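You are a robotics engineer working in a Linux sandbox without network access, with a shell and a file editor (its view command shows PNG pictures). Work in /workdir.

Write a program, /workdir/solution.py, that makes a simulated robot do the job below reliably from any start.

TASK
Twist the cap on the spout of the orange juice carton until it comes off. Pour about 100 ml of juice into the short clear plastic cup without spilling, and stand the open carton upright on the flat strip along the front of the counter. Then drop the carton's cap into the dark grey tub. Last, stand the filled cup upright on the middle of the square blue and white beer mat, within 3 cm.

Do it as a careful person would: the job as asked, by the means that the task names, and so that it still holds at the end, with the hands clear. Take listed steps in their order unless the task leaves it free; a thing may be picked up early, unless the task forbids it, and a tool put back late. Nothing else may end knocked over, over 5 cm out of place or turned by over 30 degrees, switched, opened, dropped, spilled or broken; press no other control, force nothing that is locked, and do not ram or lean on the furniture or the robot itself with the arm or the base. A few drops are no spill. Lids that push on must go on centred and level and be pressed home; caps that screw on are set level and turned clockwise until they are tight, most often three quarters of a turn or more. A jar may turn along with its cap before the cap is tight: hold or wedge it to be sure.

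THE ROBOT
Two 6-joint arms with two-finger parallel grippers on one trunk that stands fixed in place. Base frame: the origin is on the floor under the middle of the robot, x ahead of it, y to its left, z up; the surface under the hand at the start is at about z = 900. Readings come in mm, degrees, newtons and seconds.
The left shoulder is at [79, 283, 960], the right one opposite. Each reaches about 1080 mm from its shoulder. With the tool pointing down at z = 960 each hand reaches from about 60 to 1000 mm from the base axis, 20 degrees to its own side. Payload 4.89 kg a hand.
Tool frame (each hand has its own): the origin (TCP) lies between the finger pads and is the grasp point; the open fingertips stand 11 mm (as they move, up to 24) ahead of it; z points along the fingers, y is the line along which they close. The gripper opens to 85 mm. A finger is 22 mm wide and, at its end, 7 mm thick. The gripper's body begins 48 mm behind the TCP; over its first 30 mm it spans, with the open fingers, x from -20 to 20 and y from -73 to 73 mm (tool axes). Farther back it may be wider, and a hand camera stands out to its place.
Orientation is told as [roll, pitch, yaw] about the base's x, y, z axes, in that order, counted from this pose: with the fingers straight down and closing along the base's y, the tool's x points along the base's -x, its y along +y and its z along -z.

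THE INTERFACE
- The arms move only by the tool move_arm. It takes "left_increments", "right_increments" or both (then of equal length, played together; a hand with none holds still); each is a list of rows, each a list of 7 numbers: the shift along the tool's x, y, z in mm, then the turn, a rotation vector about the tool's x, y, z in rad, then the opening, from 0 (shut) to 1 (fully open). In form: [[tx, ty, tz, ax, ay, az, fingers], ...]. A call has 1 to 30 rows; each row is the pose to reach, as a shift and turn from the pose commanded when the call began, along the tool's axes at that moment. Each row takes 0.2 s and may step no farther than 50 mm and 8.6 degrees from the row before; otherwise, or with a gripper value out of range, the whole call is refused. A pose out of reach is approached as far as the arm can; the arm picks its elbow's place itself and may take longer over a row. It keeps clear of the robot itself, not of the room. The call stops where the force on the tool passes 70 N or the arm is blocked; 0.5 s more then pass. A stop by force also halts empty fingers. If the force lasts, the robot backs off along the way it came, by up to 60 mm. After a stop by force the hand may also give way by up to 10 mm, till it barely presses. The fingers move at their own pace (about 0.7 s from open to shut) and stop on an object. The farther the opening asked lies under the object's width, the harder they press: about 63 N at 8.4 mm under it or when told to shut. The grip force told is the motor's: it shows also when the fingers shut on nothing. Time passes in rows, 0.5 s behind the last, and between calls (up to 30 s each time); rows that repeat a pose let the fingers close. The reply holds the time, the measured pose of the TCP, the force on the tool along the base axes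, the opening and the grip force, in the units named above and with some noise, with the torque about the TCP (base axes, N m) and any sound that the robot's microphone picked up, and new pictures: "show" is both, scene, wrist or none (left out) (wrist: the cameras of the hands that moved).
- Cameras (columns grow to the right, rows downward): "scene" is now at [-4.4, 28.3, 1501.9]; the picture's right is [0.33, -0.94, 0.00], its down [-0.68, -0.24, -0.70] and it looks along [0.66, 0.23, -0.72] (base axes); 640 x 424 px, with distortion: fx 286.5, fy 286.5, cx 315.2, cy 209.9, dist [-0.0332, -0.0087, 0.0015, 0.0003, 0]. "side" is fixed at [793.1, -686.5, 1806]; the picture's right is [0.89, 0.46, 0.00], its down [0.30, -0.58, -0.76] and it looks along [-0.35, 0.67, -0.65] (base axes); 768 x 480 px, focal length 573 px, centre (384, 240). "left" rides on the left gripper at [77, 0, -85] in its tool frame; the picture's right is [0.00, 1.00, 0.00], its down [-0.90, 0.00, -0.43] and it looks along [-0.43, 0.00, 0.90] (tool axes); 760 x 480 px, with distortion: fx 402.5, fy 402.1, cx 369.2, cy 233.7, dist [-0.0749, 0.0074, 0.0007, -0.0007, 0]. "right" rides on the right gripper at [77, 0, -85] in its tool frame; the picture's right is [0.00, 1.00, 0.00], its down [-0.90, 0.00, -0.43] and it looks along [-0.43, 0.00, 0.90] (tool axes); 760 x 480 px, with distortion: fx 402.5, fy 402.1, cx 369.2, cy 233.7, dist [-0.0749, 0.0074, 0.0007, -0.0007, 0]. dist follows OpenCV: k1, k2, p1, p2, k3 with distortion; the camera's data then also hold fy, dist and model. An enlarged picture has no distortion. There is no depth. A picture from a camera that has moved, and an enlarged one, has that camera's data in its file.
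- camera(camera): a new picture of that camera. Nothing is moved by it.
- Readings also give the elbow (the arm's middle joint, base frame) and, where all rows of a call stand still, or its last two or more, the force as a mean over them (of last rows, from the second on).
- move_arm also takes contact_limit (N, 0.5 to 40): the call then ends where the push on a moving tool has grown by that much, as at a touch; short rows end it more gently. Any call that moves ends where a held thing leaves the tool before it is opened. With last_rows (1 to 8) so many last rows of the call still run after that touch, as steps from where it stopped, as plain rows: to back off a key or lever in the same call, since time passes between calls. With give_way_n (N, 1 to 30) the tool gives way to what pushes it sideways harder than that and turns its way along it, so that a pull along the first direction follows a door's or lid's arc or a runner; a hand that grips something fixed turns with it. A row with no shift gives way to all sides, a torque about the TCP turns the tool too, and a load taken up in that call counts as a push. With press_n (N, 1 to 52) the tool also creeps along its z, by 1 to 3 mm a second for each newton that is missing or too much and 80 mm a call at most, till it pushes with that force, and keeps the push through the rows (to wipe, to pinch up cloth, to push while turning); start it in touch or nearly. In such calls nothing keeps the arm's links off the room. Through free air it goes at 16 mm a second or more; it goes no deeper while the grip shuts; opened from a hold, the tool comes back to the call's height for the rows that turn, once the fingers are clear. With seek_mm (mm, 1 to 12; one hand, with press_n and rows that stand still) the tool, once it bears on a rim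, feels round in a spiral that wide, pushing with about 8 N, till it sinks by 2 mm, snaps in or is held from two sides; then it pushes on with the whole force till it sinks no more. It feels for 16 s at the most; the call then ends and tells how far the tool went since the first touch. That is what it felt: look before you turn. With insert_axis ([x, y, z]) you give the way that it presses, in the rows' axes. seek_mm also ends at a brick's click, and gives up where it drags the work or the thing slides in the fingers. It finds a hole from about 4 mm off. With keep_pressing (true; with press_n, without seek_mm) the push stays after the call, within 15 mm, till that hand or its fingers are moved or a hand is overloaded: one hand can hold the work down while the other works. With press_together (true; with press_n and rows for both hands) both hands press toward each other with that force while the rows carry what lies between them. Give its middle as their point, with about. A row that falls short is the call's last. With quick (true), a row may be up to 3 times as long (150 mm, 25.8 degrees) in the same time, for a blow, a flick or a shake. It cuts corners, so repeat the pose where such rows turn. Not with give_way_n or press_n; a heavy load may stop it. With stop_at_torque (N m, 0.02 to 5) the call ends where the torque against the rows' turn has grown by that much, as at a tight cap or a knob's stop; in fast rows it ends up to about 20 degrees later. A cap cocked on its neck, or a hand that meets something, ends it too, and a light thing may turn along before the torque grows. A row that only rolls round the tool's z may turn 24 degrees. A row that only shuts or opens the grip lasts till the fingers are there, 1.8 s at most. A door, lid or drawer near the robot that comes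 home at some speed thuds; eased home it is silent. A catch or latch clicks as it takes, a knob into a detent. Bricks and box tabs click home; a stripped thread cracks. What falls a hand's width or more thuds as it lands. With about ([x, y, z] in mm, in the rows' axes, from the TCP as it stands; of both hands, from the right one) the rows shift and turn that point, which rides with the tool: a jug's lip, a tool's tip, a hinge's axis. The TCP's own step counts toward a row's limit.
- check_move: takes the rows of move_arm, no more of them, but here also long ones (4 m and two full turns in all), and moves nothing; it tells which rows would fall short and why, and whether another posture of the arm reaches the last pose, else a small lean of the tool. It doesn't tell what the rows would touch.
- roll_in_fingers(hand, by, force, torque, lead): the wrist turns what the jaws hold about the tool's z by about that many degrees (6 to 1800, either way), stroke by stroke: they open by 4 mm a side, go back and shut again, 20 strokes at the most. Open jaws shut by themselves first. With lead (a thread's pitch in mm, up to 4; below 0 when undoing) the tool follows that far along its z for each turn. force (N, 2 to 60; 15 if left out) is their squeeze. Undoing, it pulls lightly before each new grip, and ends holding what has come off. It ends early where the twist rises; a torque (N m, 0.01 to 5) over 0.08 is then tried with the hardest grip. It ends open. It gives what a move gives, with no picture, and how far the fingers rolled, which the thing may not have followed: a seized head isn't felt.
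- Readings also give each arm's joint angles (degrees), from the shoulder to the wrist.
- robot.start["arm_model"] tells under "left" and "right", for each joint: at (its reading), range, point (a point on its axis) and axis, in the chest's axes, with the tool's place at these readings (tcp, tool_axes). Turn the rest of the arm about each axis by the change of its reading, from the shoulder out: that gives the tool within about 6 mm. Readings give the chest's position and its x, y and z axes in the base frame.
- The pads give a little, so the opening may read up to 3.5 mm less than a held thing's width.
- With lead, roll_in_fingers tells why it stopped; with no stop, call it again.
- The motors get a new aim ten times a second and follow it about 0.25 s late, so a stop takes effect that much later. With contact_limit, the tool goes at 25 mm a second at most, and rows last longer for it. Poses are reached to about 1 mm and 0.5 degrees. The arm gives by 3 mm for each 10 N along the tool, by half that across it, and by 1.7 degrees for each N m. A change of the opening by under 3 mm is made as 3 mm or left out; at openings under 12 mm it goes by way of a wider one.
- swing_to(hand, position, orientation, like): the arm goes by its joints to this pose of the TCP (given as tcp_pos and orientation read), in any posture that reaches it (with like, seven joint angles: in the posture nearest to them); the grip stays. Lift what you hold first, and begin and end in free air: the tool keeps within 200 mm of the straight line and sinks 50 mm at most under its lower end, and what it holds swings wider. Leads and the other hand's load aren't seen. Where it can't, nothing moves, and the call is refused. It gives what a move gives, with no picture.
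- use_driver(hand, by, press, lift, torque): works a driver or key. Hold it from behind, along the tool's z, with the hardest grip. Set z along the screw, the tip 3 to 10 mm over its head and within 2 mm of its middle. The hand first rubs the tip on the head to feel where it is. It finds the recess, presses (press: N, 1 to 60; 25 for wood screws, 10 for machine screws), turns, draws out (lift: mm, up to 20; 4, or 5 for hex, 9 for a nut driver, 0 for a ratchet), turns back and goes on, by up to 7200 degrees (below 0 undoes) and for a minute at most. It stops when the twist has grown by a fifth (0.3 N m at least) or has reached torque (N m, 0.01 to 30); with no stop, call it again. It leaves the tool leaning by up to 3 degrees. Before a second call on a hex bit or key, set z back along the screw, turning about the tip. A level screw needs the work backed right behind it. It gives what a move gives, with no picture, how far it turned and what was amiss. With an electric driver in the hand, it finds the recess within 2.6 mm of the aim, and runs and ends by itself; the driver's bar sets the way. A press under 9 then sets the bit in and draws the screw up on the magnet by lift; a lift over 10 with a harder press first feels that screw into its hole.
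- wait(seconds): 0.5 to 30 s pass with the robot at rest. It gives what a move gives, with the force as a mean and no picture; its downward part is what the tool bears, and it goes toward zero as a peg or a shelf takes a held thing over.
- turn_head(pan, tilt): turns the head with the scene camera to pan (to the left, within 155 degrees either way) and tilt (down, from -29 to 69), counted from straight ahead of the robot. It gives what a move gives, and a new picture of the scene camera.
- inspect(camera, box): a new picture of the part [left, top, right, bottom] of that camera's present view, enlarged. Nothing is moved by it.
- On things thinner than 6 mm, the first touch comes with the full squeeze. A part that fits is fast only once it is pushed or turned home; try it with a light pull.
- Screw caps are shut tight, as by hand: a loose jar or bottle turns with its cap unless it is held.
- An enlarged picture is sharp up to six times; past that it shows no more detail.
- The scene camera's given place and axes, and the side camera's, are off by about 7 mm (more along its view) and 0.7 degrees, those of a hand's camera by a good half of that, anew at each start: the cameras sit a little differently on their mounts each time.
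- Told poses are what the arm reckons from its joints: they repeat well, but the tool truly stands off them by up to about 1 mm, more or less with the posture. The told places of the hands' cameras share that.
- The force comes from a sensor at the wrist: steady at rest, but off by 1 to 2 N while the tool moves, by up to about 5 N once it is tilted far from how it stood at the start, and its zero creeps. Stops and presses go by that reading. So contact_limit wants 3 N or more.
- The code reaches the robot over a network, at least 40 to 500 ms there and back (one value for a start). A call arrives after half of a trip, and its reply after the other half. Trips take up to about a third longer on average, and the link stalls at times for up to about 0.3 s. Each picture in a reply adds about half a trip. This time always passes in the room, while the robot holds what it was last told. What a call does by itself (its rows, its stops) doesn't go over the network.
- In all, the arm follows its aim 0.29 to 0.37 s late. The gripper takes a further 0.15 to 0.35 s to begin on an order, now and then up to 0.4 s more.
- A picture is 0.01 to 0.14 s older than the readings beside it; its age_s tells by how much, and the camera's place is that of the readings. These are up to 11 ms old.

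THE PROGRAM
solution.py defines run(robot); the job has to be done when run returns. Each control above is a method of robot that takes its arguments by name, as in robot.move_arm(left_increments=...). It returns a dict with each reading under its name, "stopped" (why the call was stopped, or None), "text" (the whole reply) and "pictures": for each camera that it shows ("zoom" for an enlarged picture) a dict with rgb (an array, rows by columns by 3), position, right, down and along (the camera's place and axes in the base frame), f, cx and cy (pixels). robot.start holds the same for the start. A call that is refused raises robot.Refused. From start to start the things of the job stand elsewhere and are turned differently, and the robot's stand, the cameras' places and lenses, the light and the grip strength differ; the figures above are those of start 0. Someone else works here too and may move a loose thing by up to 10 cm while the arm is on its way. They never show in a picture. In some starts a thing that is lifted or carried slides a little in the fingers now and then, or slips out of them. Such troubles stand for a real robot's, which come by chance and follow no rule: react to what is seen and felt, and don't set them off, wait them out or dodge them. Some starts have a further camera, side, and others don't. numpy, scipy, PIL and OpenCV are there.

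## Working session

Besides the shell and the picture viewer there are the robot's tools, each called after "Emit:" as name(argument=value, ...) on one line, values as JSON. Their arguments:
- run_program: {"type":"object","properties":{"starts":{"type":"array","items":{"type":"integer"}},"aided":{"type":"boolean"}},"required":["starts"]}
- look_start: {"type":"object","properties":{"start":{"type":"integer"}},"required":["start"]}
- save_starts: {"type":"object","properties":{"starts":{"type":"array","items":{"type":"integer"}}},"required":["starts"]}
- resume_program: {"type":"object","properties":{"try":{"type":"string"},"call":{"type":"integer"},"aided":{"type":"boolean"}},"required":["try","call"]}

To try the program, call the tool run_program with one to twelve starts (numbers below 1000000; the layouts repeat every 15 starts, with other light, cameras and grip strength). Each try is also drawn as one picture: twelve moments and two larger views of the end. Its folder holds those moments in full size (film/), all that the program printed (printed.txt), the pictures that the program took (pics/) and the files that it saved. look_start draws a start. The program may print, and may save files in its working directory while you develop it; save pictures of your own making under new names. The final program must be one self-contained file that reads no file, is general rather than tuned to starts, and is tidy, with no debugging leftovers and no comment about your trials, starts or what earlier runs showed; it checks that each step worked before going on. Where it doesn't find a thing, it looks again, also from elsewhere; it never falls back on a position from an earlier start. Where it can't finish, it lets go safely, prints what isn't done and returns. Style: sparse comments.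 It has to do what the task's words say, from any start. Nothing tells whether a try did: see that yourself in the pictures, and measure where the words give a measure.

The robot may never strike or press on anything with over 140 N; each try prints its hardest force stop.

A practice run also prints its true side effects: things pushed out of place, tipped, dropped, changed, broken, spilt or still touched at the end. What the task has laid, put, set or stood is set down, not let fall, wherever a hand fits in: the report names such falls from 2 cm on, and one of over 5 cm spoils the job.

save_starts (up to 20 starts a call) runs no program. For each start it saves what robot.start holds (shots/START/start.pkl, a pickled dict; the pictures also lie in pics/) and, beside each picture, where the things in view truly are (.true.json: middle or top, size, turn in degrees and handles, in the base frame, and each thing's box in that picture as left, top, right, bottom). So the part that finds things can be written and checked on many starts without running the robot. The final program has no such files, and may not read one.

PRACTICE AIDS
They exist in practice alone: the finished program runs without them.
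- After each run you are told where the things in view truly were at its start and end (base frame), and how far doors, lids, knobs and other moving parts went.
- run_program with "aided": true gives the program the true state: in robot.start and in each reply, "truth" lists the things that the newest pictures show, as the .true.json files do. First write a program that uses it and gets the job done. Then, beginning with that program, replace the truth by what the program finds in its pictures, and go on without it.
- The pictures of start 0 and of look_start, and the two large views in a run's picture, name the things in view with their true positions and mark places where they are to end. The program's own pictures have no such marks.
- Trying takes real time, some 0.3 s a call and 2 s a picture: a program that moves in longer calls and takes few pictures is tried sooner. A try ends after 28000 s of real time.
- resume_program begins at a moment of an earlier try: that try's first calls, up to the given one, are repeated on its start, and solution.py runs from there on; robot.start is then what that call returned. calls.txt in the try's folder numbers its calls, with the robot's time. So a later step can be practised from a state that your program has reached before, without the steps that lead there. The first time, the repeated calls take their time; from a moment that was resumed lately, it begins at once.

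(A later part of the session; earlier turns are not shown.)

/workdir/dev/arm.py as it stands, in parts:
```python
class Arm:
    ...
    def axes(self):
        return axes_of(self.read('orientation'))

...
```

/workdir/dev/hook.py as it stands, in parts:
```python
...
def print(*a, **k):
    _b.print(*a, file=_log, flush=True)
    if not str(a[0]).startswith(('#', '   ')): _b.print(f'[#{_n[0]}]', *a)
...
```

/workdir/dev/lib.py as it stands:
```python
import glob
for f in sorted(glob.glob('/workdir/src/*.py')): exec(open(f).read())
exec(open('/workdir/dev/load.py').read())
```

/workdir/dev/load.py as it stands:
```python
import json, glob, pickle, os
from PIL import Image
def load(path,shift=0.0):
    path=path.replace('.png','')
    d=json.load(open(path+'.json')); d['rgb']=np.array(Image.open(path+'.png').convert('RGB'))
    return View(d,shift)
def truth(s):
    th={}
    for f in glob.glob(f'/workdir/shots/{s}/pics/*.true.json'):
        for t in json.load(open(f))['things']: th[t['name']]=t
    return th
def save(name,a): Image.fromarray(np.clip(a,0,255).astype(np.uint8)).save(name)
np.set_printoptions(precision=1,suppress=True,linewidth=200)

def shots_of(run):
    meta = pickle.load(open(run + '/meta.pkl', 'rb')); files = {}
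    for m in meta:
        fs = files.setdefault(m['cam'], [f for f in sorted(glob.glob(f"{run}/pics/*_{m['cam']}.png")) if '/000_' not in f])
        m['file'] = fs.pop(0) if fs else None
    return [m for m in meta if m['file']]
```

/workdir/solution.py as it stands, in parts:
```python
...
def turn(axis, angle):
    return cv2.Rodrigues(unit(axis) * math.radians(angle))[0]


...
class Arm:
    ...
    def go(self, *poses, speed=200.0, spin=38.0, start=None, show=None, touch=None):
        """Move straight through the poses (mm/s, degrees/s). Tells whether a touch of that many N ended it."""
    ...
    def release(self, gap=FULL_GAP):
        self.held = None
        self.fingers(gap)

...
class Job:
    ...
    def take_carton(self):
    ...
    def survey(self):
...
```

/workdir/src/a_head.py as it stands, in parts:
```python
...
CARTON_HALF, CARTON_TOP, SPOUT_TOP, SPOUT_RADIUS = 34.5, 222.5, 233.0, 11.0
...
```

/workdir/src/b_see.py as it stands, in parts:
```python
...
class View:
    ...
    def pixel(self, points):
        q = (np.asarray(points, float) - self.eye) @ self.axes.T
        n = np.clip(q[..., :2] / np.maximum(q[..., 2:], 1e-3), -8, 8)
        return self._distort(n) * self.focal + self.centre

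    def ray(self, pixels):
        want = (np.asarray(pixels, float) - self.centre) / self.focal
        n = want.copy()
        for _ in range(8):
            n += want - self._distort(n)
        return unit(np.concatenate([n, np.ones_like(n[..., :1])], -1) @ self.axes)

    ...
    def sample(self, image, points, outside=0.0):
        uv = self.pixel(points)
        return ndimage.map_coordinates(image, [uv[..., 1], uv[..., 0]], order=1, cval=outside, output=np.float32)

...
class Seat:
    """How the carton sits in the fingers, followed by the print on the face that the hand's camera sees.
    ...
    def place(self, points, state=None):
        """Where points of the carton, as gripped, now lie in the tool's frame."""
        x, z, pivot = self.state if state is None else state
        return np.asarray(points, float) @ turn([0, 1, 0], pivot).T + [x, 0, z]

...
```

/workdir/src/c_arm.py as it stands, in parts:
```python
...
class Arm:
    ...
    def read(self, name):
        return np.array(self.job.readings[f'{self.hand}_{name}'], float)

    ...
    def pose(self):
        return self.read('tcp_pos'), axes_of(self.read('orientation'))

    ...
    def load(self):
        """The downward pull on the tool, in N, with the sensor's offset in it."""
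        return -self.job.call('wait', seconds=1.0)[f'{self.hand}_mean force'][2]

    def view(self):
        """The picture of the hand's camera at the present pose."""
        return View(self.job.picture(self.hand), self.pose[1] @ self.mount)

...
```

```bash
cd /workdir; grep -E "carton|update" runs/015_start3/printed.txt | grep -v find_ | cut -c1-150 | awk '/^#/{last=$0; next} /T juice/{print last; print} /update/{print}' | head -120
```

```text
      T juice carton [536.0, 209.0, 1016.0] 36.0 0
#12 34.6 move_arm fingers<close_on_carton<take_carton r [539.3, 213.7, 1024.6] F[0.88, 2.69, 6.36] g71.2/1.2
      T juice carton [536.0, 209.0, 1017.0] 36.0 0
#14 39.1 move_arm fingers<grip<close_on_carton r [539.2, 213.5, 1024.9] F[1.17, 1.51, 6.71] g66.8/39.3
      T juice carton [536.0, 210.0, 1017.0] 36.0 1
#16 40.7 move_arm ready_carton<attempt r [538.6, 214.2, 1036.8] F[-0.4, 3.7, -2.1] g66.8/38.8
      T juice carton [535.0, 211.0, 1029.0] 36.0 0
#17 42.4 wait load<ready_carton<attempt r [538.9, 214.2, 1036.4] F[-0.21, 4.08, -2.17] g66.8/39.9
      T juice carton [535.0, 211.0, 1028.0] 36.0 0
#19 47.3 move_arm carry_carton<ready_carton<attempt r [487.2, 161.6, 1037.5] F[-0.1, 3.6, -2.0] g66.8/39.4
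      T juice carton [484.0, 158.0, 1030.0] 40.0 1
      = update (array([ 0. , -1.5, -1. ]), 0.94) (0.0s)
#20 50.0 move_arm carry_carton<ready_carton<attempt r [436.2, 110.8, 1037.4] F[0.2, 3.0, -2.8] g66.8/39.4
      T juice carton [433.0, 108.0, 1029.0] 43.0 1
      = update (array([ 0. , -1.5, -1. ]), 0.84) (0.0s)
#21 53.0 move_arm carry_carton<ready_carton<attempt r [444.7, 1.0, 1036.5] F[-0.3, 3.4, -2.3] g66.8/39.2
      T juice carton [442.0, -3.0, 1028.0] 48.0 1
      = update (array([ 0. , -0.5, -0.5]), 0.95) (0.0s)
#22 54.2 move_arm carry_carton<ready_carton<attempt r [444.0, 0.4, 1037.3] F[0.3, 3.1, -2.6] g66.8/39.4
      T juice carton [441.0, -3.0, 1029.0] 48.0 0
#23 56.9 move_arm lower_carton<regrip_carton<ready_carton r [444.7, 0.6, 1024.6] F[0.5, 3.4, 2.0] g66.8/39.4 STOP stopped in row 10 (right hand): the 
      T juice carton [442.0, -3.0, 1017.0] 48.0 0
#24 58.8 move_arm fingers<release<lower_carton r [444.7, 0.5, 1024.6] F[0.1, 3.15, 5.5] g75.6/0.0
      T juice carton [442.0, -4.0, 1016.0] 48.0 0
#28 66.0 move_arm fingers<grip<close_on_carton r [444.0, -0.2, 1024.9] F[1.67, 1.46, 6.86] g66.8/39.4
      T juice carton [442.0, -3.0, 1017.0] 48.0 0
#29 66.0 camera view<close_on_carton<regrip_carton
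      T juice carton [442.0, -3.0, 1016.0] 48.0 0
      = update (array([0., 0., 0.]), 0.95) (0.0s)
#56 153.2 move_arm carry_carton<pour<attempt r [523.2, -14.3, 1038.1] F[-4.4, 4.0, 9.0] g66.8/54.8
      T juice carton [519.0, -17.0, 1018.0] 48.0 3
      = update (array([0., 0., 0.]), np.float64(0.39)) (0.3s)
#57 156.0 move_arm carry_carton<pour<attempt r [605.2, -27.8, 1038.0] F[-5.1, 4.1, 9.8] g67.2/39.9
      T juice carton [601.0, -31.0, 1018.0] 50.0 2
      = update (array([0., 0., 0.]), np.float64(0.4)) (0.3s)
#58 159.8 move_arm carry_carton<pour<attempt r [615.6, 47.2, 1034.1] F[0.1, 2.9, 4.0] g66.4/36.3
      T juice carton [611.0, 40.0, 1016.0] 51.0 10
      = update (array([-9.5, -1. , -8.3]), np.float64(0.85)) (0.3s)
#59 163.9 move_arm carry_carton<pour<attempt r [626.0, 122.9, 1048.4] F[-0.4, 3.3, -1.4] g66.4/36.4
      T juice carton [623.0, 118.0, 1029.0] 52.0 2
      = update (array([-9.5, -0.5, -7.8]), 0.85) (0.0s)
#60 165.1 move_arm carry_carton<pour<attempt r [625.5, 121.3, 1046.4] F[0.1, 3.1, -1.2] g66.4/36.1
      T juice carton [622.0, 116.0, 1028.0] 52.0 2
#60 165.1 move_arm carry_carton<pour<attempt r [625.5, 121.3, 1046.4] F[0.1, 3.1, -1.2] g66.4/36.1
      T juice carton [622.0, 116.0, 1027.0] 52.0 2
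#62 169.3 move_arm tilt_carton<pour<attempt r [596.1, 126.4, 1028.0] F[-0.6, 1.8, -1.8] g66.4/36.0
      T juice carton [603.0, 111.0, 1014.0] 47.0 49
      = update (array([-8.3,  3.2,  0.1]), np.float64(0.86)) (0.3s)
#63 171.6 move_arm tilt_carton<pour<attempt r [614.9, 127.5, 1001.7] F[-0.2, 2.8, -1.7] g66.4/36.7
      T juice carton [624.0, 110.0, 993.0] 46.0 65
      = update (array([-8.3,  2.2,  0.1]), 0.83) (0.0s)
#63 171.6 move_arm tilt_carton<pour<attempt r [614.9, 127.5, 1001.7] F[-0.2, 2.8, -1.7] g66.4/36.7
      T juice carton [624.0, 110.0, 992.0] 46.0 65
#65 173.2 move_arm tilt_carton<dose<pour r [615.9, 126.8, 998.7] F[-0.7, 2.3, -1.6] g66.4/36.7
      T juice carton [625.0, 109.0, 990.0] 46.0 66
      = update (array([-8.3,  2.2,  0.1]), 0.8) (0.0s)
#65 173.2 move_arm tilt_carton<dose<pour r [615.9, 126.8, 998.7] F[-0.7, 2.3, -1.6] g66.4/36.7
      T juice carton [625.0, 110.0, 990.0] 46.0 66
#67 174.7 move_arm tilt_carton<dose<pour r [616.1, 126.8, 1000.2] F[0.1, 2.4, -2.2] g66.4/37.0
      T juice carton [626.0, 109.0, 992.0] 46.0 68
      = update (array([-8.3,  2.7,  0.1]), 0.82) (0.0s)
#69 176.3 move_arm tilt_carton<dose<pour r [616.8, 125.8, 1000.5] F[-0.2, 3.2, -2.1] g66.4/37.3
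      T juice carton [627.0, 109.0, 993.0] 46.0 69
      = update (array([-8.3,  2.2,  0.1]), 0.76) (0.3s)
#71 178.2 move_arm tilt_carton<dose<pour r [617.2, 124.9, 1001.7] F[0.0, 3.0, -1.9] g66.4/36.7
      T juice carton [627.0, 108.0, 995.0] 46.0 71
      = update (array([-8.3,  2.2,  0.1]), 0.79) (0.3s)
#73 180.0 move_arm tilt_carton<dose<pour r [617.8, 125.4, 1003.6] F[0.4, 2.9, -1.9] g66.4/37.6
      T juice carton [628.0, 107.0, 997.0] 46.0 72
      = update (array([-8.3,  3.2,  1.1]), 0.77) (0.3s)
#75 181.9 move_arm tilt_carton<dose<pour r [618.1, 125.1, 1004.6] F[0.6, 3.0, -1.4] g66.4/37.1
      T juice carton [628.0, 107.0, 998.0] 46.0 74
      = update (array([-8.3,  1.7,  0.1]), 0.82) (0.0s)
#77 183.5 move_arm tilt_carton<dose<pour r [619.3, 125.7, 1004.9] F[-0.5, 2.9, -2.7] g66.4/37.2
      T juice carton [630.0, 108.0, 999.0] 47.0 75
      = update (array([-8.3,  1.7,  0.1]), 0.8) (0.0s)
#79 185.1 move_arm tilt_carton<dose<pour r [619.4, 125.7, 1006.9] F[-0.1, 2.4, -2.4] g66.4/37.1
      T juice carton [630.0, 108.0, 1002.0] 47.0 76
      = update (array([-8.1,  3. ,  1.1]), np.float64(0.82)) (0.3s)
#81 186.9 move_arm tilt_carton<dose<pour r [619.6, 125.7, 1007.3] F[0.4, 2.8, -2.1] g66.4/36.6
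      T juice carton [630.0, 108.0, 1002.0] 47.0 77
      = update (array([-8.3,  1.2,  0.1]), 0.78) (0.3s)
#83 188.8 move_arm tilt_carton<dose<pour r [619.6, 125.8, 1007.9] F[0.1, 3.4, -2.0] g66.4/37.2
      T juice carton [630.0, 108.0, 1003.0] 47.0 77
      = update (array([-8.3,  1.2,  0.1]), 0.75) (0.3s)
#85 190.6 move_arm tilt_carton<dose<pour r [619.8, 125.8, 1008.5] F[0.4, 3.2, -1.6] g66.4/36.8
      T juice carton [631.0, 108.0, 1004.0] 47.0 78
      = update (array([-8.2,  3. ,  1.1]), np.float64(0.8)) (0.3s)
      = update (array([-9.3,  2.7,  0.1]), 0.77) (0.3s)
#89 194.2 move_arm tilt_carton<dose<pour r [619.9, 124.8, 1008.3] F[0.1, 2.6, -1.5] g66.4/37.4
      T juice carton [631.0, 107.0, 1004.0] 47.0 78
      = update (array([-8.4,  2.9,  0.9]), np.float64(0.81)) (0.3s)
#91 196.0 move_arm tilt_carton<dose<pour r [619.9, 124.9, 1009.3] F[0.7, 2.5, -0.9] g66.4/37.3
      T juice carton [631.0, 107.0, 1005.0] 47.0 79
      = update (array([-9.3,  2.7,  0.1]), 0.8) (0.0s)
      = update (array([-9.3,  2.7,  0.1]), 0.8) (0.0s)
      = update (array([-9.3,  2.7,  0.1]), 0.79) (0.3s)
#97 201.0 move_arm tilt_carton<dose<pour r [620.3, 124.5, 1010.3] F[0.3, 2.5, -0.7] g66.4/36.9
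      T juice carton [631.0, 107.0, 1006.0] 47.0 80
      = update (array([-9. ,  2. , -0.3]), np.float64(0.83)) (0.3s)
#99 203.1 move_arm tilt_carton<pour<attempt r [618.7, 125.9, 1004.3] F[0.9, 2.3, -1.0] g66.4/36.6
      T juice carton [629.0, 108.0, 998.0] 46.0 74
      = update (array([-8.3,  0.7,  0.1]), 0.76) (0.3s)
#99 203.1 move_arm tilt_carton<pour<attempt r [618.7, 125.9, 1004.3] F[0.9, 2.3, -1.0] g66.4/36.6
      T juice carton [629.0, 108.0, 999.0] 46.0 74
#102 211.1 move_arm tilt_carton<pour<attempt r [624.3, 121.8, 1045.8] F[0.2, 2.5, -1.0] g66.4/35.8
      T juice carton [620.0, 116.0, 1022.0] 52.0 2
      = update (array([-17.3,  -6.6,  -4.6]), np.float64(0.83)) (0.3s)
#104 216.8 move_arm carry_carton<put_carton_back<attempt r [543.2, 68.1, 1053.7] F[0.8, 3.4, -0.4] g66.4/35.9
      T juice carton [540.0, 64.0, 1030.0] 54.0 2
      = update (array([-17.3,  -6.6,  -4.6]), 0.79) (0.3s)
#105 219.9 move_arm carry_carton<put_carton_back<attempt r [464.3, 14.3, 1055.0] F[0.5, 2.8, -0.7] g66.4/36.1
      T juice carton [461.0, 10.0, 1031.0] 56.0 3
      = update (array([-17.3,  -6.6,  -4.6]), 0.79) (0.2s)
#106 222.9 move_arm carry_carton<put_carton_back<attempt r [384.2, -38.4, 1054.4] F[0.6, 2.4, -0.8] g66.4/35.8
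      T juice carton [382.0, -42.0, 1029.0] 58.0 5
      = update (array([-16.7,  -3.2,   1.7]), np.float64(0.82)) (0.3s)
#107 226.2 move_arm carry_carton<put_carton_back<attempt r [391.1, 58.8, 1053.6] F[0.5, 1.6, -0.5] g66.4/35.6
      T juice carton [387.0, 52.0, 1028.0] 60.0 1
```

```bash
cd /workdir; ls runs/*/meta.pkl; cat > dev/seat2.py <<'EOF'
exec(open('/workdir/dev/lib.py').read())
import time, sys
class Seat2(Seat):
    def __init__(self, view, tcp, axes):
        self.state = np.zeros(3)
        pixels, marks = self._features(view)
        eye, rays = (view.eye - tcp) @ axes, view.ray(pixels) @ axes
        points = eye + rays * (-CARTON_HALF - BULGE - eye[2]) / rays[:, 2:]
        on_face = (abs(points[:, 1]) < CARTON_HALF - 5) & (points[:, 0] > 12)
        self.points, self.marks = points[on_face], marks[on_face]
    @staticmethod
    def _features(view):
        light = np.log(view.grey + 15)
        detail = np.clip(128 + 250 * (cv2.GaussianBlur(light,(0,0),1.0) - cv2.blur(light, (90, 90))), 0, 255).astype(np.uint8)
        keys, marks = cv2.SIFT_create(1500).detectAndCompute(detail, None)
        return np.array([k.pt for k in keys]).reshape(-1, 2), marks
    def update(self, view, tcp, axes):
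        pixels, marks = self._features(view)
        pairs = [(a.queryIdx, a.trainIdx) for a, b in cv2.BFMatcher().knnMatch(self.marks, marks, k=2) if a.distance < 0.85 * b.distance]
        i, j = np.array(pairs).reshape(-1, 2).T
        def misfit(state):
            return view.pixel(tcp + self.place(self.points[i], state) @ axes.T) - pixels[j]
        best = (0, self.state)
        for pivot in (self.state[2], -15, 15):
            s = np.r_[self.state[:2], pivot]
            for scale in (30, 4):
                s = optimize.least_squares(lambda s: misfit(s).ravel(), s, loss='cauchy', f_scale=scale).x
            n = (np.linalg.norm(misfit(s), axis=1) < 10).sum()
            if n > best[0]: best = n, s
        if best[0] >= 8: self.state = best[1]
        return len(self.marks), len(i), best[0]
BULGE = float(sys.argv[1])
for run in sys.argv[2:]:
    print(run); seat = None
    for m in shots_of(run):
        if m['cam'] != 'right': continue
        v = load(m['file'], m['shift'])
        if 'close_on_carton' in m['names']:
            seat, old = Seat2(v, *m['pose']), Seat(v, *m['pose']); c0 = None; print(' init', m['file'][-14:])
        elif seat and any(n in m['names'] for n in ('carry_carton', 'tilt_carton', 'carton_slid')):
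            t = time.process_time(); r = seat.update(v, *m['pose']); t = time.process_time() - t
            o = old.update(v, *m['pose'])
            T = m['truth'].get('juice carton')
            print('  ', m['n'], f"{m['tilt']:.0f}", r, seat.state, f'{t:.2f}s', '| old', old.state, round(o, 2), '| T', (np.array(T[0]) - m['pose'][0]) @ m['pose'][1], T[2])
EOF
python3 dev/seat2.py 0 runs/019_start3 runs/019_start6 runs/019_start2 | awk 'NR<12 || NR%3==0'
```

```text
runs/016_start2/meta.pkl
runs/016_start4/meta.pkl
runs/016_start5/meta.pkl
runs/016_start6/meta.pkl
runs/019_start2/meta.pkl
runs/019_start3/meta.pkl
runs/019_start6/meta.pkl
runs/019_start3
 init /022_right.png
   19 0 (541, 414, np.int64(379)) [ 0.1 -0.3  0.1] 0.11s | old [ 0.  -0.5  0. ] 0.98 | T [-7.9 -0.4 -0.3] 1
   20 0 (541, 63, np.int64(2)) [ 0.1 -0.3  0.1] 0.11s | old [ 0.  -0.5  0. ] 0.4 | T [-13.9   0.2   0.2] 18
   21 0 (541, 77, 0) [ 0.1 -0.3  0.1] 0.12s | old [ 0.  -0.5  0. ] 0.4 | T [-14.3   0.3  -0. ] 18
   22 0 (541, 50, 0) [ 0.1 -0.3  0.1] 0.11s | old [ 0.  -0.5  0. ] 0.4 | T [-14.    0.7   0.2] 19
   23 0 (541, 61, np.int64(1)) [ 0.1 -0.3  0.1] 0.11s | old [ 0.  -0.5  0. ] 0.4 | T [-14.5   0.4   0.4] 18
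 init /042_right.png
runs/019_start6
 init /020_right.png
   17 0 (424, 343, np.int64(321)) [-0.2  0.2  0.1] 0.12s | old [-0.5  0.5  0. ] 0.92 | T [-8.9 -2.7  1.2] 0
   18 0 (424, 325, np.int64(304)) [-0.5  0.1  0. ] 0.11s | old [-0.5  0.   0. ] 0.8 | T [-9.3 -3.1  1.1] 0
 init /038_right.png
   59 0 (430, 292, np.int64(252)) [-0.  -0.1  0. ] 0.11s | old [0.  0.5 0. ] 0.85 | T [-8.3 -2.6  1.8] 0
   63 56 (430, 218, np.int64(151)) [-0.6  0.9  0.5] 0.14s | old [-1.   0.5  0. ] 0.74 | T [-6.4  0.3  2.7] 71
   69 73 (430, 214, np.int64(152)) [-0.7  0.7  0.2] 0.14s | old [-1.   0.5  0. ] 0.69 | T [-6.6 -0.1  2.3] 75
   75 77 (430, 199, np.int64(143)) [-1.3  0.6 -0.3] 0.14s | old [-1.  0.  0.] 0.72 | T [-6.   0.6  2. ] 78
   81 81 (430, 196, np.int64(148)) [-1.1  0.3  0.1] 0.14s | old [-1.  0.  0.] 0.75 | T [-6.6 -0.1  2.5] 81
   87 82 (430, 197, np.int64(143)) [-1.2  0.4 -0. ] 0.13s | old [-1.  0.  0.] 0.75 | T [-6.3  0.8  2.1] 82
   93 83 (430, 201, np.int64(147)) [-1.   0.7  0.5] 0.14s | old [-1.  -0.5  0. ] 0.72 | T [-6.4  0.8  2.6] 83
   99 83 (430, 207, np.int64(148)) [-0.7  0.2  0.3] 0.15s | old [-1.  0.  0.] 0.71 | T [-6.4  0.2  2.1] 77
   105 0 (430, 299, np.int64(278)) [ 0.  -0.5 -0.3] 0.11s | old [0. 0. 0.] 0.86 | T [-8.2 -1.8  2. ] 0
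   108 0 (430, 285, np.int64(246)) [ 0.  -0.3 -0.4] 0.12s | old [0.  0.5 0. ] 0.75 | T [-8.5 -1.5  1.6] 1
   17 0 (166, 155, np.int64(147)) [-0.1  0.1  0.1] 0.09s | old [0. 0. 0.] 0.99 | T [-8.   0.6 -2.1] 0
 init /037_right.png
   58 0 (170, 122, np.int64(108)) [-0.5 -0.4 -0. ] 0.09s | old [-0.5 -0.5  0. ] 0.98 | T [-8.8  0.6 -1.3] 0
   61 0 (170, 130, np.int64(115)) [ 0.2 -0.4  0.3] 0.09s | old [ 0.  -0.5  0. ] 0.97 | T [-8.2  0.6 -1.4] 0
   65 51 (170, 111, np.int64(93)) [-0.8 -1.1 -1.2] 0.12s | old [ 0.  -0.5  0. ] 0.83 | T [-9.   0.3 -1.3] 66
   71 69 (170, 113, np.int64(103)) [-1.1 -0.8 -1.1] 0.12s | old [-0.5  0.   0. ] 0.83 | T [-8.8 -0.1 -0.8] 70
   77 72 (170, 109, np.int64(97)) [-0.7 -0.7 -1.3] 0.12s | old [-0.5  0.5  0. ] 0.8 | T [-8.6  0.1 -1.6] 73
   83 76 (170, 116, np.int64(96)) [-1.2 -1.3 -1.6] 0.12s | old [-0.5  0.   0. ] 0.78 | T [-8.4  0.2 -1.6] 77
   89 79 (170, 112, np.int64(95)) [-0.5 -0.7 -0.3] 0.12s | old [-0.5 -0.5  0. ] 0.92 | T [-9.3 -0.5 -1.6] 81
   95 82 (170, 116, np.int64(98)) [-0.2 -0.4 -0.2] 0.12s | old [ 0.  -0.5  0. ] 0.95 | T [-8.7  0.2 -1.7] 82
   101 83 (170, 107, np.int64(93)) [-0.7 -1.2 -0.9] 0.11s | old [-0.5 -0.5  0. ] 0.89 | T [-8.6 -0.2 -2.1] 83
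   109 78 (170, 107, np.int64(93)) [-0.6 -0.8 -0.8] 0.13s | old [-0.5 -0.5 -0.5] 0.87 | T [-9.2 -0.1 -1.6] 79
   115 80 (170, 118, np.int64(96)) [-0.7 -0.7 -1. ] 0.13s | old [-0.5 -0.5 -0.5] 0.85 | T [-8.7  0.2 -1.5] 80
   121 82 (170, 114, np.int64(100)) [-0.7 -0.7 -0.5] 0.12s | old [-0.5 -0.5  0. ] 0.92 | T [-8.6  0.  -1.2] 82
   128 77 (170, 130, np.int64(116)) [ 0.5 -0.3  0.8] 0.08s | old [-0.5  0.   0. ] 0.89 | T [-8.3  0.6 -1.6] 1
   132 0 (170, 129, np.int64(118)) [ 0.7 -0.6  1.2] 0.10s | old [ 0. -1.  0.] 0.85 | T [-8.6  0.2 -1.5] 0
   135 0 (170, 129, np.int64(115)) [ 0.1 -1.   0.5] 0.09s | old [-0.5 -1.   0. ] 0.95 | T [-8.2  0.2 -1.3] 0
```

```bash
cd /workdir; cat > dev/seat3.py <<'EOF'
import sys; sys.argv=['',0]
exec(open('dev/seat2.py').read())
ms = [m for m in shots_of('runs/019_start3') if m['cam']=='right']
m0 = [m for m in ms if m['n']==15][0]; m1 = [m for m in ms if m['n']==21][0]
v0, v1 = load(m0['file'], m0['shift']), load(m1['file'], m1['shift'])
print((v0.eye - m0['pose'][0]) @ m0['pose'][1])
s = Seat2(v0, *m0['pose'])
px, marks = s._features(v1)
pairs = [(a.queryIdx, a.trainIdx) for a, b in cv2.BFMatcher().knnMatch(s.marks, marks, k=2) if a.distance < 0.85 * b.distance]
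i, j = np.array(pairs).T
p0 = v0.pixel(m0['pose'][0] + s.points[i] @ m0['pose'][1].T)
im = np.hstack([v0.rgb, v1.rgb]).copy()
for a, b in zip(p0, px[j]): cv2.line(im, tuple(int(x) for x in a), (int(b[0]) + 760, int(b[1])), (0, 255, 0), 1)
up, across = np.mgrid[90:0:-0.25, -36:36:0.25]
face = np.stack([up, across, np.full(up.shape, -CARTON_HALF)], -1)
def rect(v, pose, st): return np.dstack([v.sample(v.rgb[..., c], pose[0] + s.place(face, st) @ pose[1].T) for c in range(3)])
low = np.hstack([rect(v0, m0['pose'], [0,0,0])] + [rect(v1, m1['pose'], st) for st in ([-6,0,18], [-6,-3,18], [-6, -3, 20], [-10,-5,18])])
low = np.pad(low, ((0,0),(0,1520-low.shape[1]),(0,0)))
save('/tmp/m.png', np.vstack([im, low]))
EOF
python3 dev/seat3.py
```

```text
[ 74.5  -6.3 -77.1]
```

View /tmp/m.png

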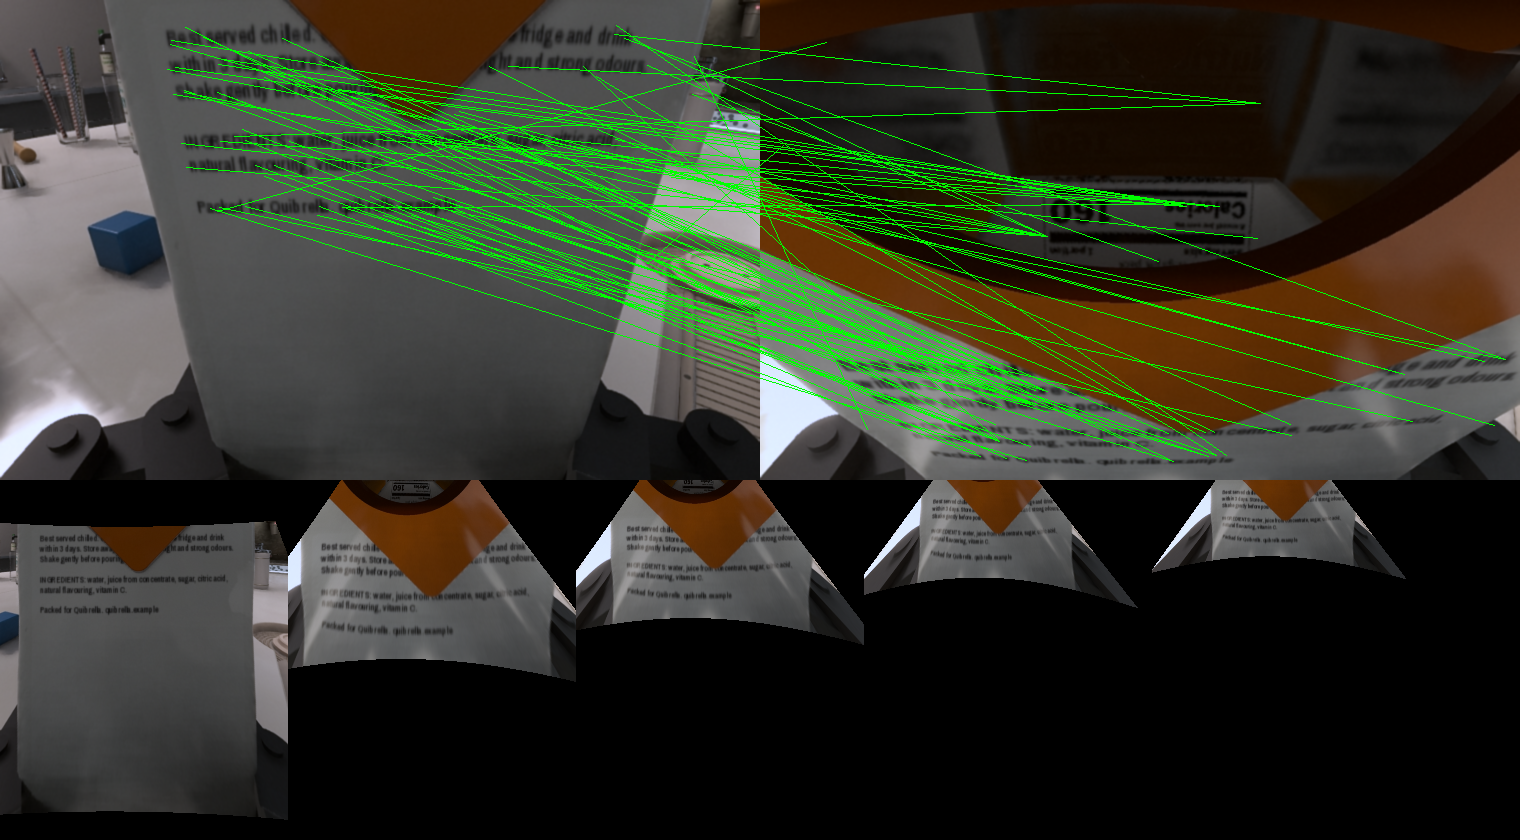

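```bash
cd /workdir; cat mk.sh; cat dev/ed.py; cat > dev/t_seat.py <<'EOF'

def run(robot):
    job = Job(robot)
    job.survey()
    job.take_carton()
    arm = job.right
    tcp, axes = arm.pose
    arm.release(78)
    for x, z, p in [(-8,0,0), (-18,0,0), (-35,0,0), (-8,0,8), (-8,0,13), (-6,0,16), (-15,3,18), (-25,0,12), (-20,-5,5), (-8,0,-8), (-8,4,-15), (-22,-4,-20), (-12,0,-26)]:
        a = axes @ turn([0, 1, 0], -p)
        arm.go((tcp - a @ np.array([x, 0, z]), a), show='wrist', speed=60, spin=15)
EOF
./mk.sh dev; cat dev/t_seat.py >> solution.py
```

```text
#!/bin/bash
cd /workdir; cat src/*.py > solution.py; [ "$1" = dev ] && cat dev/hook.py >> solution.py; python3 -m py_compile solution.py; wc -l solution.py
import re
def sub(path, old, new):
    s = open(path).read()
    assert s.count(old) == 1, (path, old, s.count(old))
    open(path, 'w').write(s.replace(old, new))
def method(path, name, new):
    s = open(path).read()
    m = re.search(r'^    def %s\(.*?(?=^    def |^    @|^    # ---|^\n^def |\Z)' % name, s, re.S | re.M)
    open(path, 'w').write(s[:m.start()] + (new.strip('\n') + '\n\n' if new else '') + s[m.end():])
def func(path, name, new):
    s = open(path).read()
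    m = re.search(r'^(def|class) %s[(:].*?(?=^def |^class |^# ---|\Z)' % name, s, re.S | re.M)
    open(path, 'w').write(s[:m.start()] + (new.strip('\n') + ('\n\n\n' if m.end() < len(s) else '\n') if new else '') + s[m.end():])
A, B, C, D = ('/workdir/src/' + n for n in ('a_head.py', 'b_see.py', 'c_arm.py', 'd_job.py'))
1593 solution.py
```

Emit:
run_program(starts=[7,8,9,10,11,12], aided=true)

```text
start 7: the program ran to its end; ended at 51 s after 30 calls; force stops 0; side effects: none; picture: runs/020_start7/film.png
truly, at the start (base frame, mm): juice carton middle [400.0, 155.0, 1016.0], turned -53.0 degrees; plastic cup middle [994.0, 248.0, 933.0], turned -90.0 degrees; counter front strip top [410.0, -300.0, 900.0], turned -90.0 degrees; lid middle [400.0, 155.0, 1131.0], turned -53.0 degrees; scrap tub middle [457.0, 541.0, 938.0], turned 158.0 degrees; beer mat middle [500.0, -259.0, 901.0], turned -109.0 degrees; crown cap middle [460.0, 521.0, 907.0], turned 158.0 degrees; crown cap middle [439.0, 548.0, 907.0], turned 158.0 degrees; crown cap middle [473.0, 553.0, 907.0], turned 158.0 degrees; small block middle [610.0, 503.0, 922.0], turned -76.0 degrees
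truly, at the end (base frame, mm): juice carton middle [400.0, 155.0, 1016.0], turned -53.0 degrees; plastic cup middle [994.0, 248.0, 933.0], turned -90.0 degrees; counter front strip top [410.0, -300.0, 900.0], turned -90.0 degrees; lid middle [400.0, 155.0, 1131.0], turned -53.0 degrees; scrap tub middle [457.0, 541.0, 938.0], turned 158.0 degrees; beer mat middle [500.0, -259.0, 901.0], turned -109.0 degrees; first lane key middle [304.0, 262.0, 775.0], slid to -0.0 (shut 0.0, open 5.0); small block middle [610.0, 503.0, 922.0], turned -76.0 degrees; crown cap middle [460.0, 521.0, 907.0], turned 158.0 degrees; crown cap middle [473.0, 553.0, 907.0], turned 158.0 degrees; crown cap middle [439.0, 548.0, 907.0], turned 158.0 degrees; sugar syrup pump middle [822.0, 800.0, 1115.0], slid to -0.0 (shut 0.0, open 13.0)
truly, parts that move: sugar syrup pump slides from 0 (shut) to 13 (open) mm: -0 at the start, -0 to -0 on the way, -0 at the end; second lane key slides from 0 (shut) to 5 (open) mm: -0 at the start, -0 to -0 on the way, -0 at the end; first lane key slides from 0 (shut) to 5 (open) mm: -0 at the start, -0 to -0 on the way, -0 at the end; third lane key slides from 0 (shut) to 5 (open) mm: -0 at the start, -0 to -0 on the way, -0 at the end

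start 8: the program ran to its end; ended at 52 s after 30 calls; force stops 0; side effects: none; picture: runs/020_start8/film.png
truly, at the start (base frame, mm): juice carton middle [522.0, 181.0, 1016.0], turned -22.0 degrees; plastic cup middle [994.0, 298.0, 933.0], turned -90.0 degrees; counter front strip top [410.0, -250.0, 900.0], turned -90.0 degrees; lid middle [522.0, 181.0, 1131.0], turned -22.0 degrees; scrap tub middle [417.0, 348.0, 938.0], turned 62.0 degrees; beer mat middle [361.0, 140.0, 901.0], turned 34.0 degrees
truly, at the end (base frame, mm): juice carton middle [522.0, 181.0, 1016.0], turned -22.0 degrees; plastic cup middle [994.0, 298.0, 933.0], turned -90.0 degrees; counter front strip top [410.0, -250.0, 900.0], turned -90.0 degrees; lid middle [522.0, 181.0, 1131.0], turned -22.0 degrees; scrap tub middle [417.0, 348.0, 938.0], turned 62.0 degrees; beer mat middle [361.0, 140.0, 901.0], turned 34.0 degrees; crown cap middle [428.0, 331.0, 907.0], turned 62.0 degrees; crown cap middle [397.0, 347.0, 907.0], turned 62.0 degrees; crown cap middle [426.0, 366.0, 907.0], turned 62.0 degrees; small block middle [492.0, 510.0, 922.0], turned -76.0 degrees; second lane key middle [303.0, 71.0, 775.0], slid to -0.0 (shut 0.0, open 5.0); first lane key middle [303.0, 312.0, 775.0], slid to -0.0 (shut 0.0, open 5.0)
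truly, parts that move: second lane key slides from 0 (shut) to 5 (open) mm: -0 at the start, -0 to -0 on the way, -0 at the end; first lane key slides from 0 (shut) to 5 (open) mm: -0 at the start, -0 to -0 on the way, -0 at the end; third lane key slides from 0 (shut) to 5 (open) mm: -0 at the start, -0 to -0 on the way, -0 at the end

start 9: the program ran to its end; ended at 52 s after 30 calls; force stops 0; side effects: none; picture: runs/020_start9/film.png
truly, at the start (base frame, mm): juice carton middle [441.0, 222.0, 1016.0], turned 27.0 degrees; plastic cup middle [994.0, 298.0, 933.0], turned -90.0 degrees; counter front strip top [410.0, -250.0, 900.0], turned -90.0 degrees; lid middle [441.0, 222.0, 1131.0], turned 27.0 degrees; scrap tub middle [439.0, 392.0, 938.0], turned -1.0 degrees; beer mat middle [476.0, -212.0, 901.0], turned 3.0 degrees
truly, at the end (base frame, mm): juice carton middle [441.0, 222.0, 1016.0], turned 27.0 degrees; plastic cup middle [994.0, 298.0, 933.0], turned -90.0 degrees; counter front strip top [410.0, -250.0, 900.0], turned -90.0 degrees; lid middle [441.0, 222.0, 1131.0], turned 27.0 degrees; scrap tub middle [439.0, 392.0, 938.0], turned -1.0 degrees; beer mat middle [476.0, -212.0, 901.0], turned 3.0 degrees; crown cap middle [429.0, 375.0, 907.0], turned -1.0 degrees; crown cap middle [459.0, 392.0, 907.0], turned -1.0 degrees; crown cap middle [429.0, 409.0, 907.0], turned -1.0 degrees; first lane key middle [304.0, 312.0, 775.0], slid to -0.0 (shut 0.0, open 5.0); small block middle [560.0, 510.0, 922.0], turned -76.0 degrees
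truly, parts that move: second lane key slides from 0 (shut) to 5 (open) mm: -0 at the start, -0 to -0 on the way, -0 at the end; first lane key slides from 0 (shut) to 5 (open) mm: -0 at the start, -0 to -0 on the way, -0 at the end; third lane key slides from 0 (shut) to 5 (open) mm: -0 at the start, -0 to -0 on the way, -0 at the end

start 10: the program ran to its end; ended at 52 s after 30 calls; force stops 0; side effects: none; picture: runs/020_start10/film.png
truly, at the start (base frame, mm): juice carton middle [441.0, 220.0, 1016.0], turned -58.0 degrees; plastic cup middle [944.0, 248.0, 933.0], turned -90.0 degrees; counter front strip top [360.0, -300.0, 900.0], turned -90.0 degrees; lid middle [441.0, 220.0, 1131.0], turned -58.0 degrees; scrap tub middle [427.0, 507.0, 938.0], turned -7.0 degrees; beer mat middle [434.0, 80.0, 901.0], turned -88.0 degrees
truly, at the end (base frame, mm): juice carton middle [441.0, 220.0, 1016.0], turned -57.0 degrees; plastic cup middle [944.0, 248.0, 933.0], turned -90.0 degrees; counter front strip top [360.0, -300.0, 900.0], turned -90.0 degrees; lid middle [441.0, 220.0, 1131.0], turned -57.0 degrees; scrap tub middle [427.0, 507.0, 938.0], turned -7.0 degrees; beer mat middle [434.0, 80.0, 901.0], turned -88.0 degrees; crown cap middle [415.0, 491.0, 907.0], turned -7.0 degrees; crown cap middle [447.0, 505.0, 907.0], turned -7.0 degrees; first lane key middle [254.0, 262.0, 775.0], slid to -0.0 (shut 0.0, open 5.0); small block middle [656.0, 460.0, 922.0], turned -76.0 degrees; crown cap middle [419.0, 525.0, 907.0], turned -7.0 degrees; second lane key middle [254.0, 21.0, 775.0], slid to -0.0 (shut 0.0, open 5.0); sugar syrup pump middle [772.0, 800.0, 1115.0], slid to -0.0 (shut 0.0, open 13.0)
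truly, parts that move: sugar syrup pump slides from 0 (shut) to 13 (open) mm: -0 at the start, -0 to -0 on the way, -0 at the end; first lane key slides from 0 (shut) to 5 (open) mm: -0 at the start, -0 to -0 on the way, -0 at the end; second lane key slides from 0 (shut) to 5 (open) mm: -0 at the start, -0 to -0 on the way, -0 at the end

start 11: the program ran to its end; ended at 56 s after 30 calls; force stops 0; side effects: none; picture: runs/020_start11/film.png
truly, at the start (base frame, mm): juice carton middle [424.0, 216.0, 1016.0], turned 120.0 degrees; plastic cup middle [994.0, 248.0, 933.0], turned -90.0 degrees; counter front strip top [410.0, -300.0, 900.0], turned -90.0 degrees; lid middle [424.0, 216.0, 1131.0], turned 120.0 degrees; scrap tub middle [357.0, 408.0, 938.0], turned 47.0 degrees; beer mat middle [494.0, -60.0, 901.0], turned -105.0 degrees; crown cap middle [363.0, 389.0, 907.0], turned 47.0 degrees; crown cap middle [338.0, 412.0, 907.0], turned 47.0 degrees; crown cap middle [371.0, 423.0, 907.0], turned 47.0 degrees
truly, at the end (base frame, mm): juice carton middle [424.0, 216.0, 1016.0], turned 120.0 degrees; plastic cup middle [994.0, 248.0, 933.0], turned -90.0 degrees; counter front strip top [410.0, -300.0, 900.0], turned -90.0 degrees; lid middle [424.0, 216.0, 1131.0], turned 120.0 degrees; scrap tub middle [357.0, 408.0, 938.0], turned 47.0 degrees; beer mat middle [494.0, -60.0, 901.0], turned -105.0 degrees; crown cap middle [363.0, 389.0, 907.0], turned 47.0 degrees; crown cap middle [371.0, 423.0, 907.0], turned 47.0 degrees; crown cap middle [338.0, 412.0, 907.0], turned 47.0 degrees; first lane key middle [303.0, 262.0, 775.0], slid to -0.0 (shut 0.0, open 5.0); small block middle [534.0, 460.0, 922.0],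 turned -76.0 degrees; second lane key middle [303.0, 21.0, 775.0], slid to -0.0 (shut 0.0, open 5.0); sugar syrup pump middle [822.0, 800.0, 1115.0], slid to -0.0 (shut 0.0, open 13.0)
truly, parts that move: sugar syrup pump slides from 0 (shut) to 13 (open) mm: -0 at the start, -0 to -0 on the way, -0 at the end; first lane key slides from 0 (shut) to 5 (open) mm: -0 at the start, -0 to -0 on the way, -0 at the end; second lane key slides from 0 (shut) to 5 (open) mm: -0 at the start, -0 to -0 on the way, -0 at the end

start 12: the program ran to its end; ended at 55 s after 30 calls; force stops 0; side effects: none; picture: runs/020_start12/film.png
truly, at the start (base frame, mm): juice carton middle [398.0, 151.0, 1016.0], turned 155.0 degrees; plastic cup middle [994.0, 248.0, 933.0], turned -90.0 degrees; counter front strip top [410.0, -300.0, 900.0], turned -90.0 degrees; lid middle [398.0, 151.0, 1131.0], turned 155.0 degrees; scrap tub middle [437.0, 493.0, 938.0], turned 12.0 degrees; beer mat middle [464.0, -196.0, 901.0], turned -119.0 degrees
truly, at the end (base frame, mm): juice carton middle [398.0, 151.0, 1016.0], turned 155.0 degrees; plastic cup middle [994.0, 248.0, 933.0], turned -90.0 degrees; counter front strip top [410.0, -300.0, 900.0], turned -90.0 degrees; lid middle [398.0, 151.0, 1131.0], turned 155.0 degrees; scrap tub middle [437.0, 493.0, 938.0], turned 12.0 degrees; beer mat middle [464.0, -196.0, 901.0], turned -119.0 degrees; first lane key middle [303.0, 262.0, 775.0], slid to -0.0 (shut 0.0, open 5.0); second lane key middle [303.0, 21.0, 775.0], slid to -0.0 (shut 0.0, open 5.0); small block middle [610.0, 532.0, 922.0], turned -76.0 degrees; crown cap middle [431.0, 474.0, 907.0], turned 12.0 degrees; crown cap middle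 [457.0, 497.0, 907.0], turned 12.0 degrees; crown cap middle [424.0, 508.0, 907.0], turned 12.0 degrees
truly, parts that move: sugar syrup pump slides from 0 (shut) to 13 (open) mm: -0 at the start, -0 to -0 on the way, -0 at the end; second lane key slides from 0 (shut) to 5 (open) mm: -0 at the start, -0 to -0 on the way, -0 at the end; first lane key slides from 0 (shut) to 5 (open) mm: -0 at the start, -0 to -0 on the way, -0 at the end; third lane key slides from 0 (shut) to 5 (open) mm: -0 at the start, -0 to -0 on the way, -0 at the end
```

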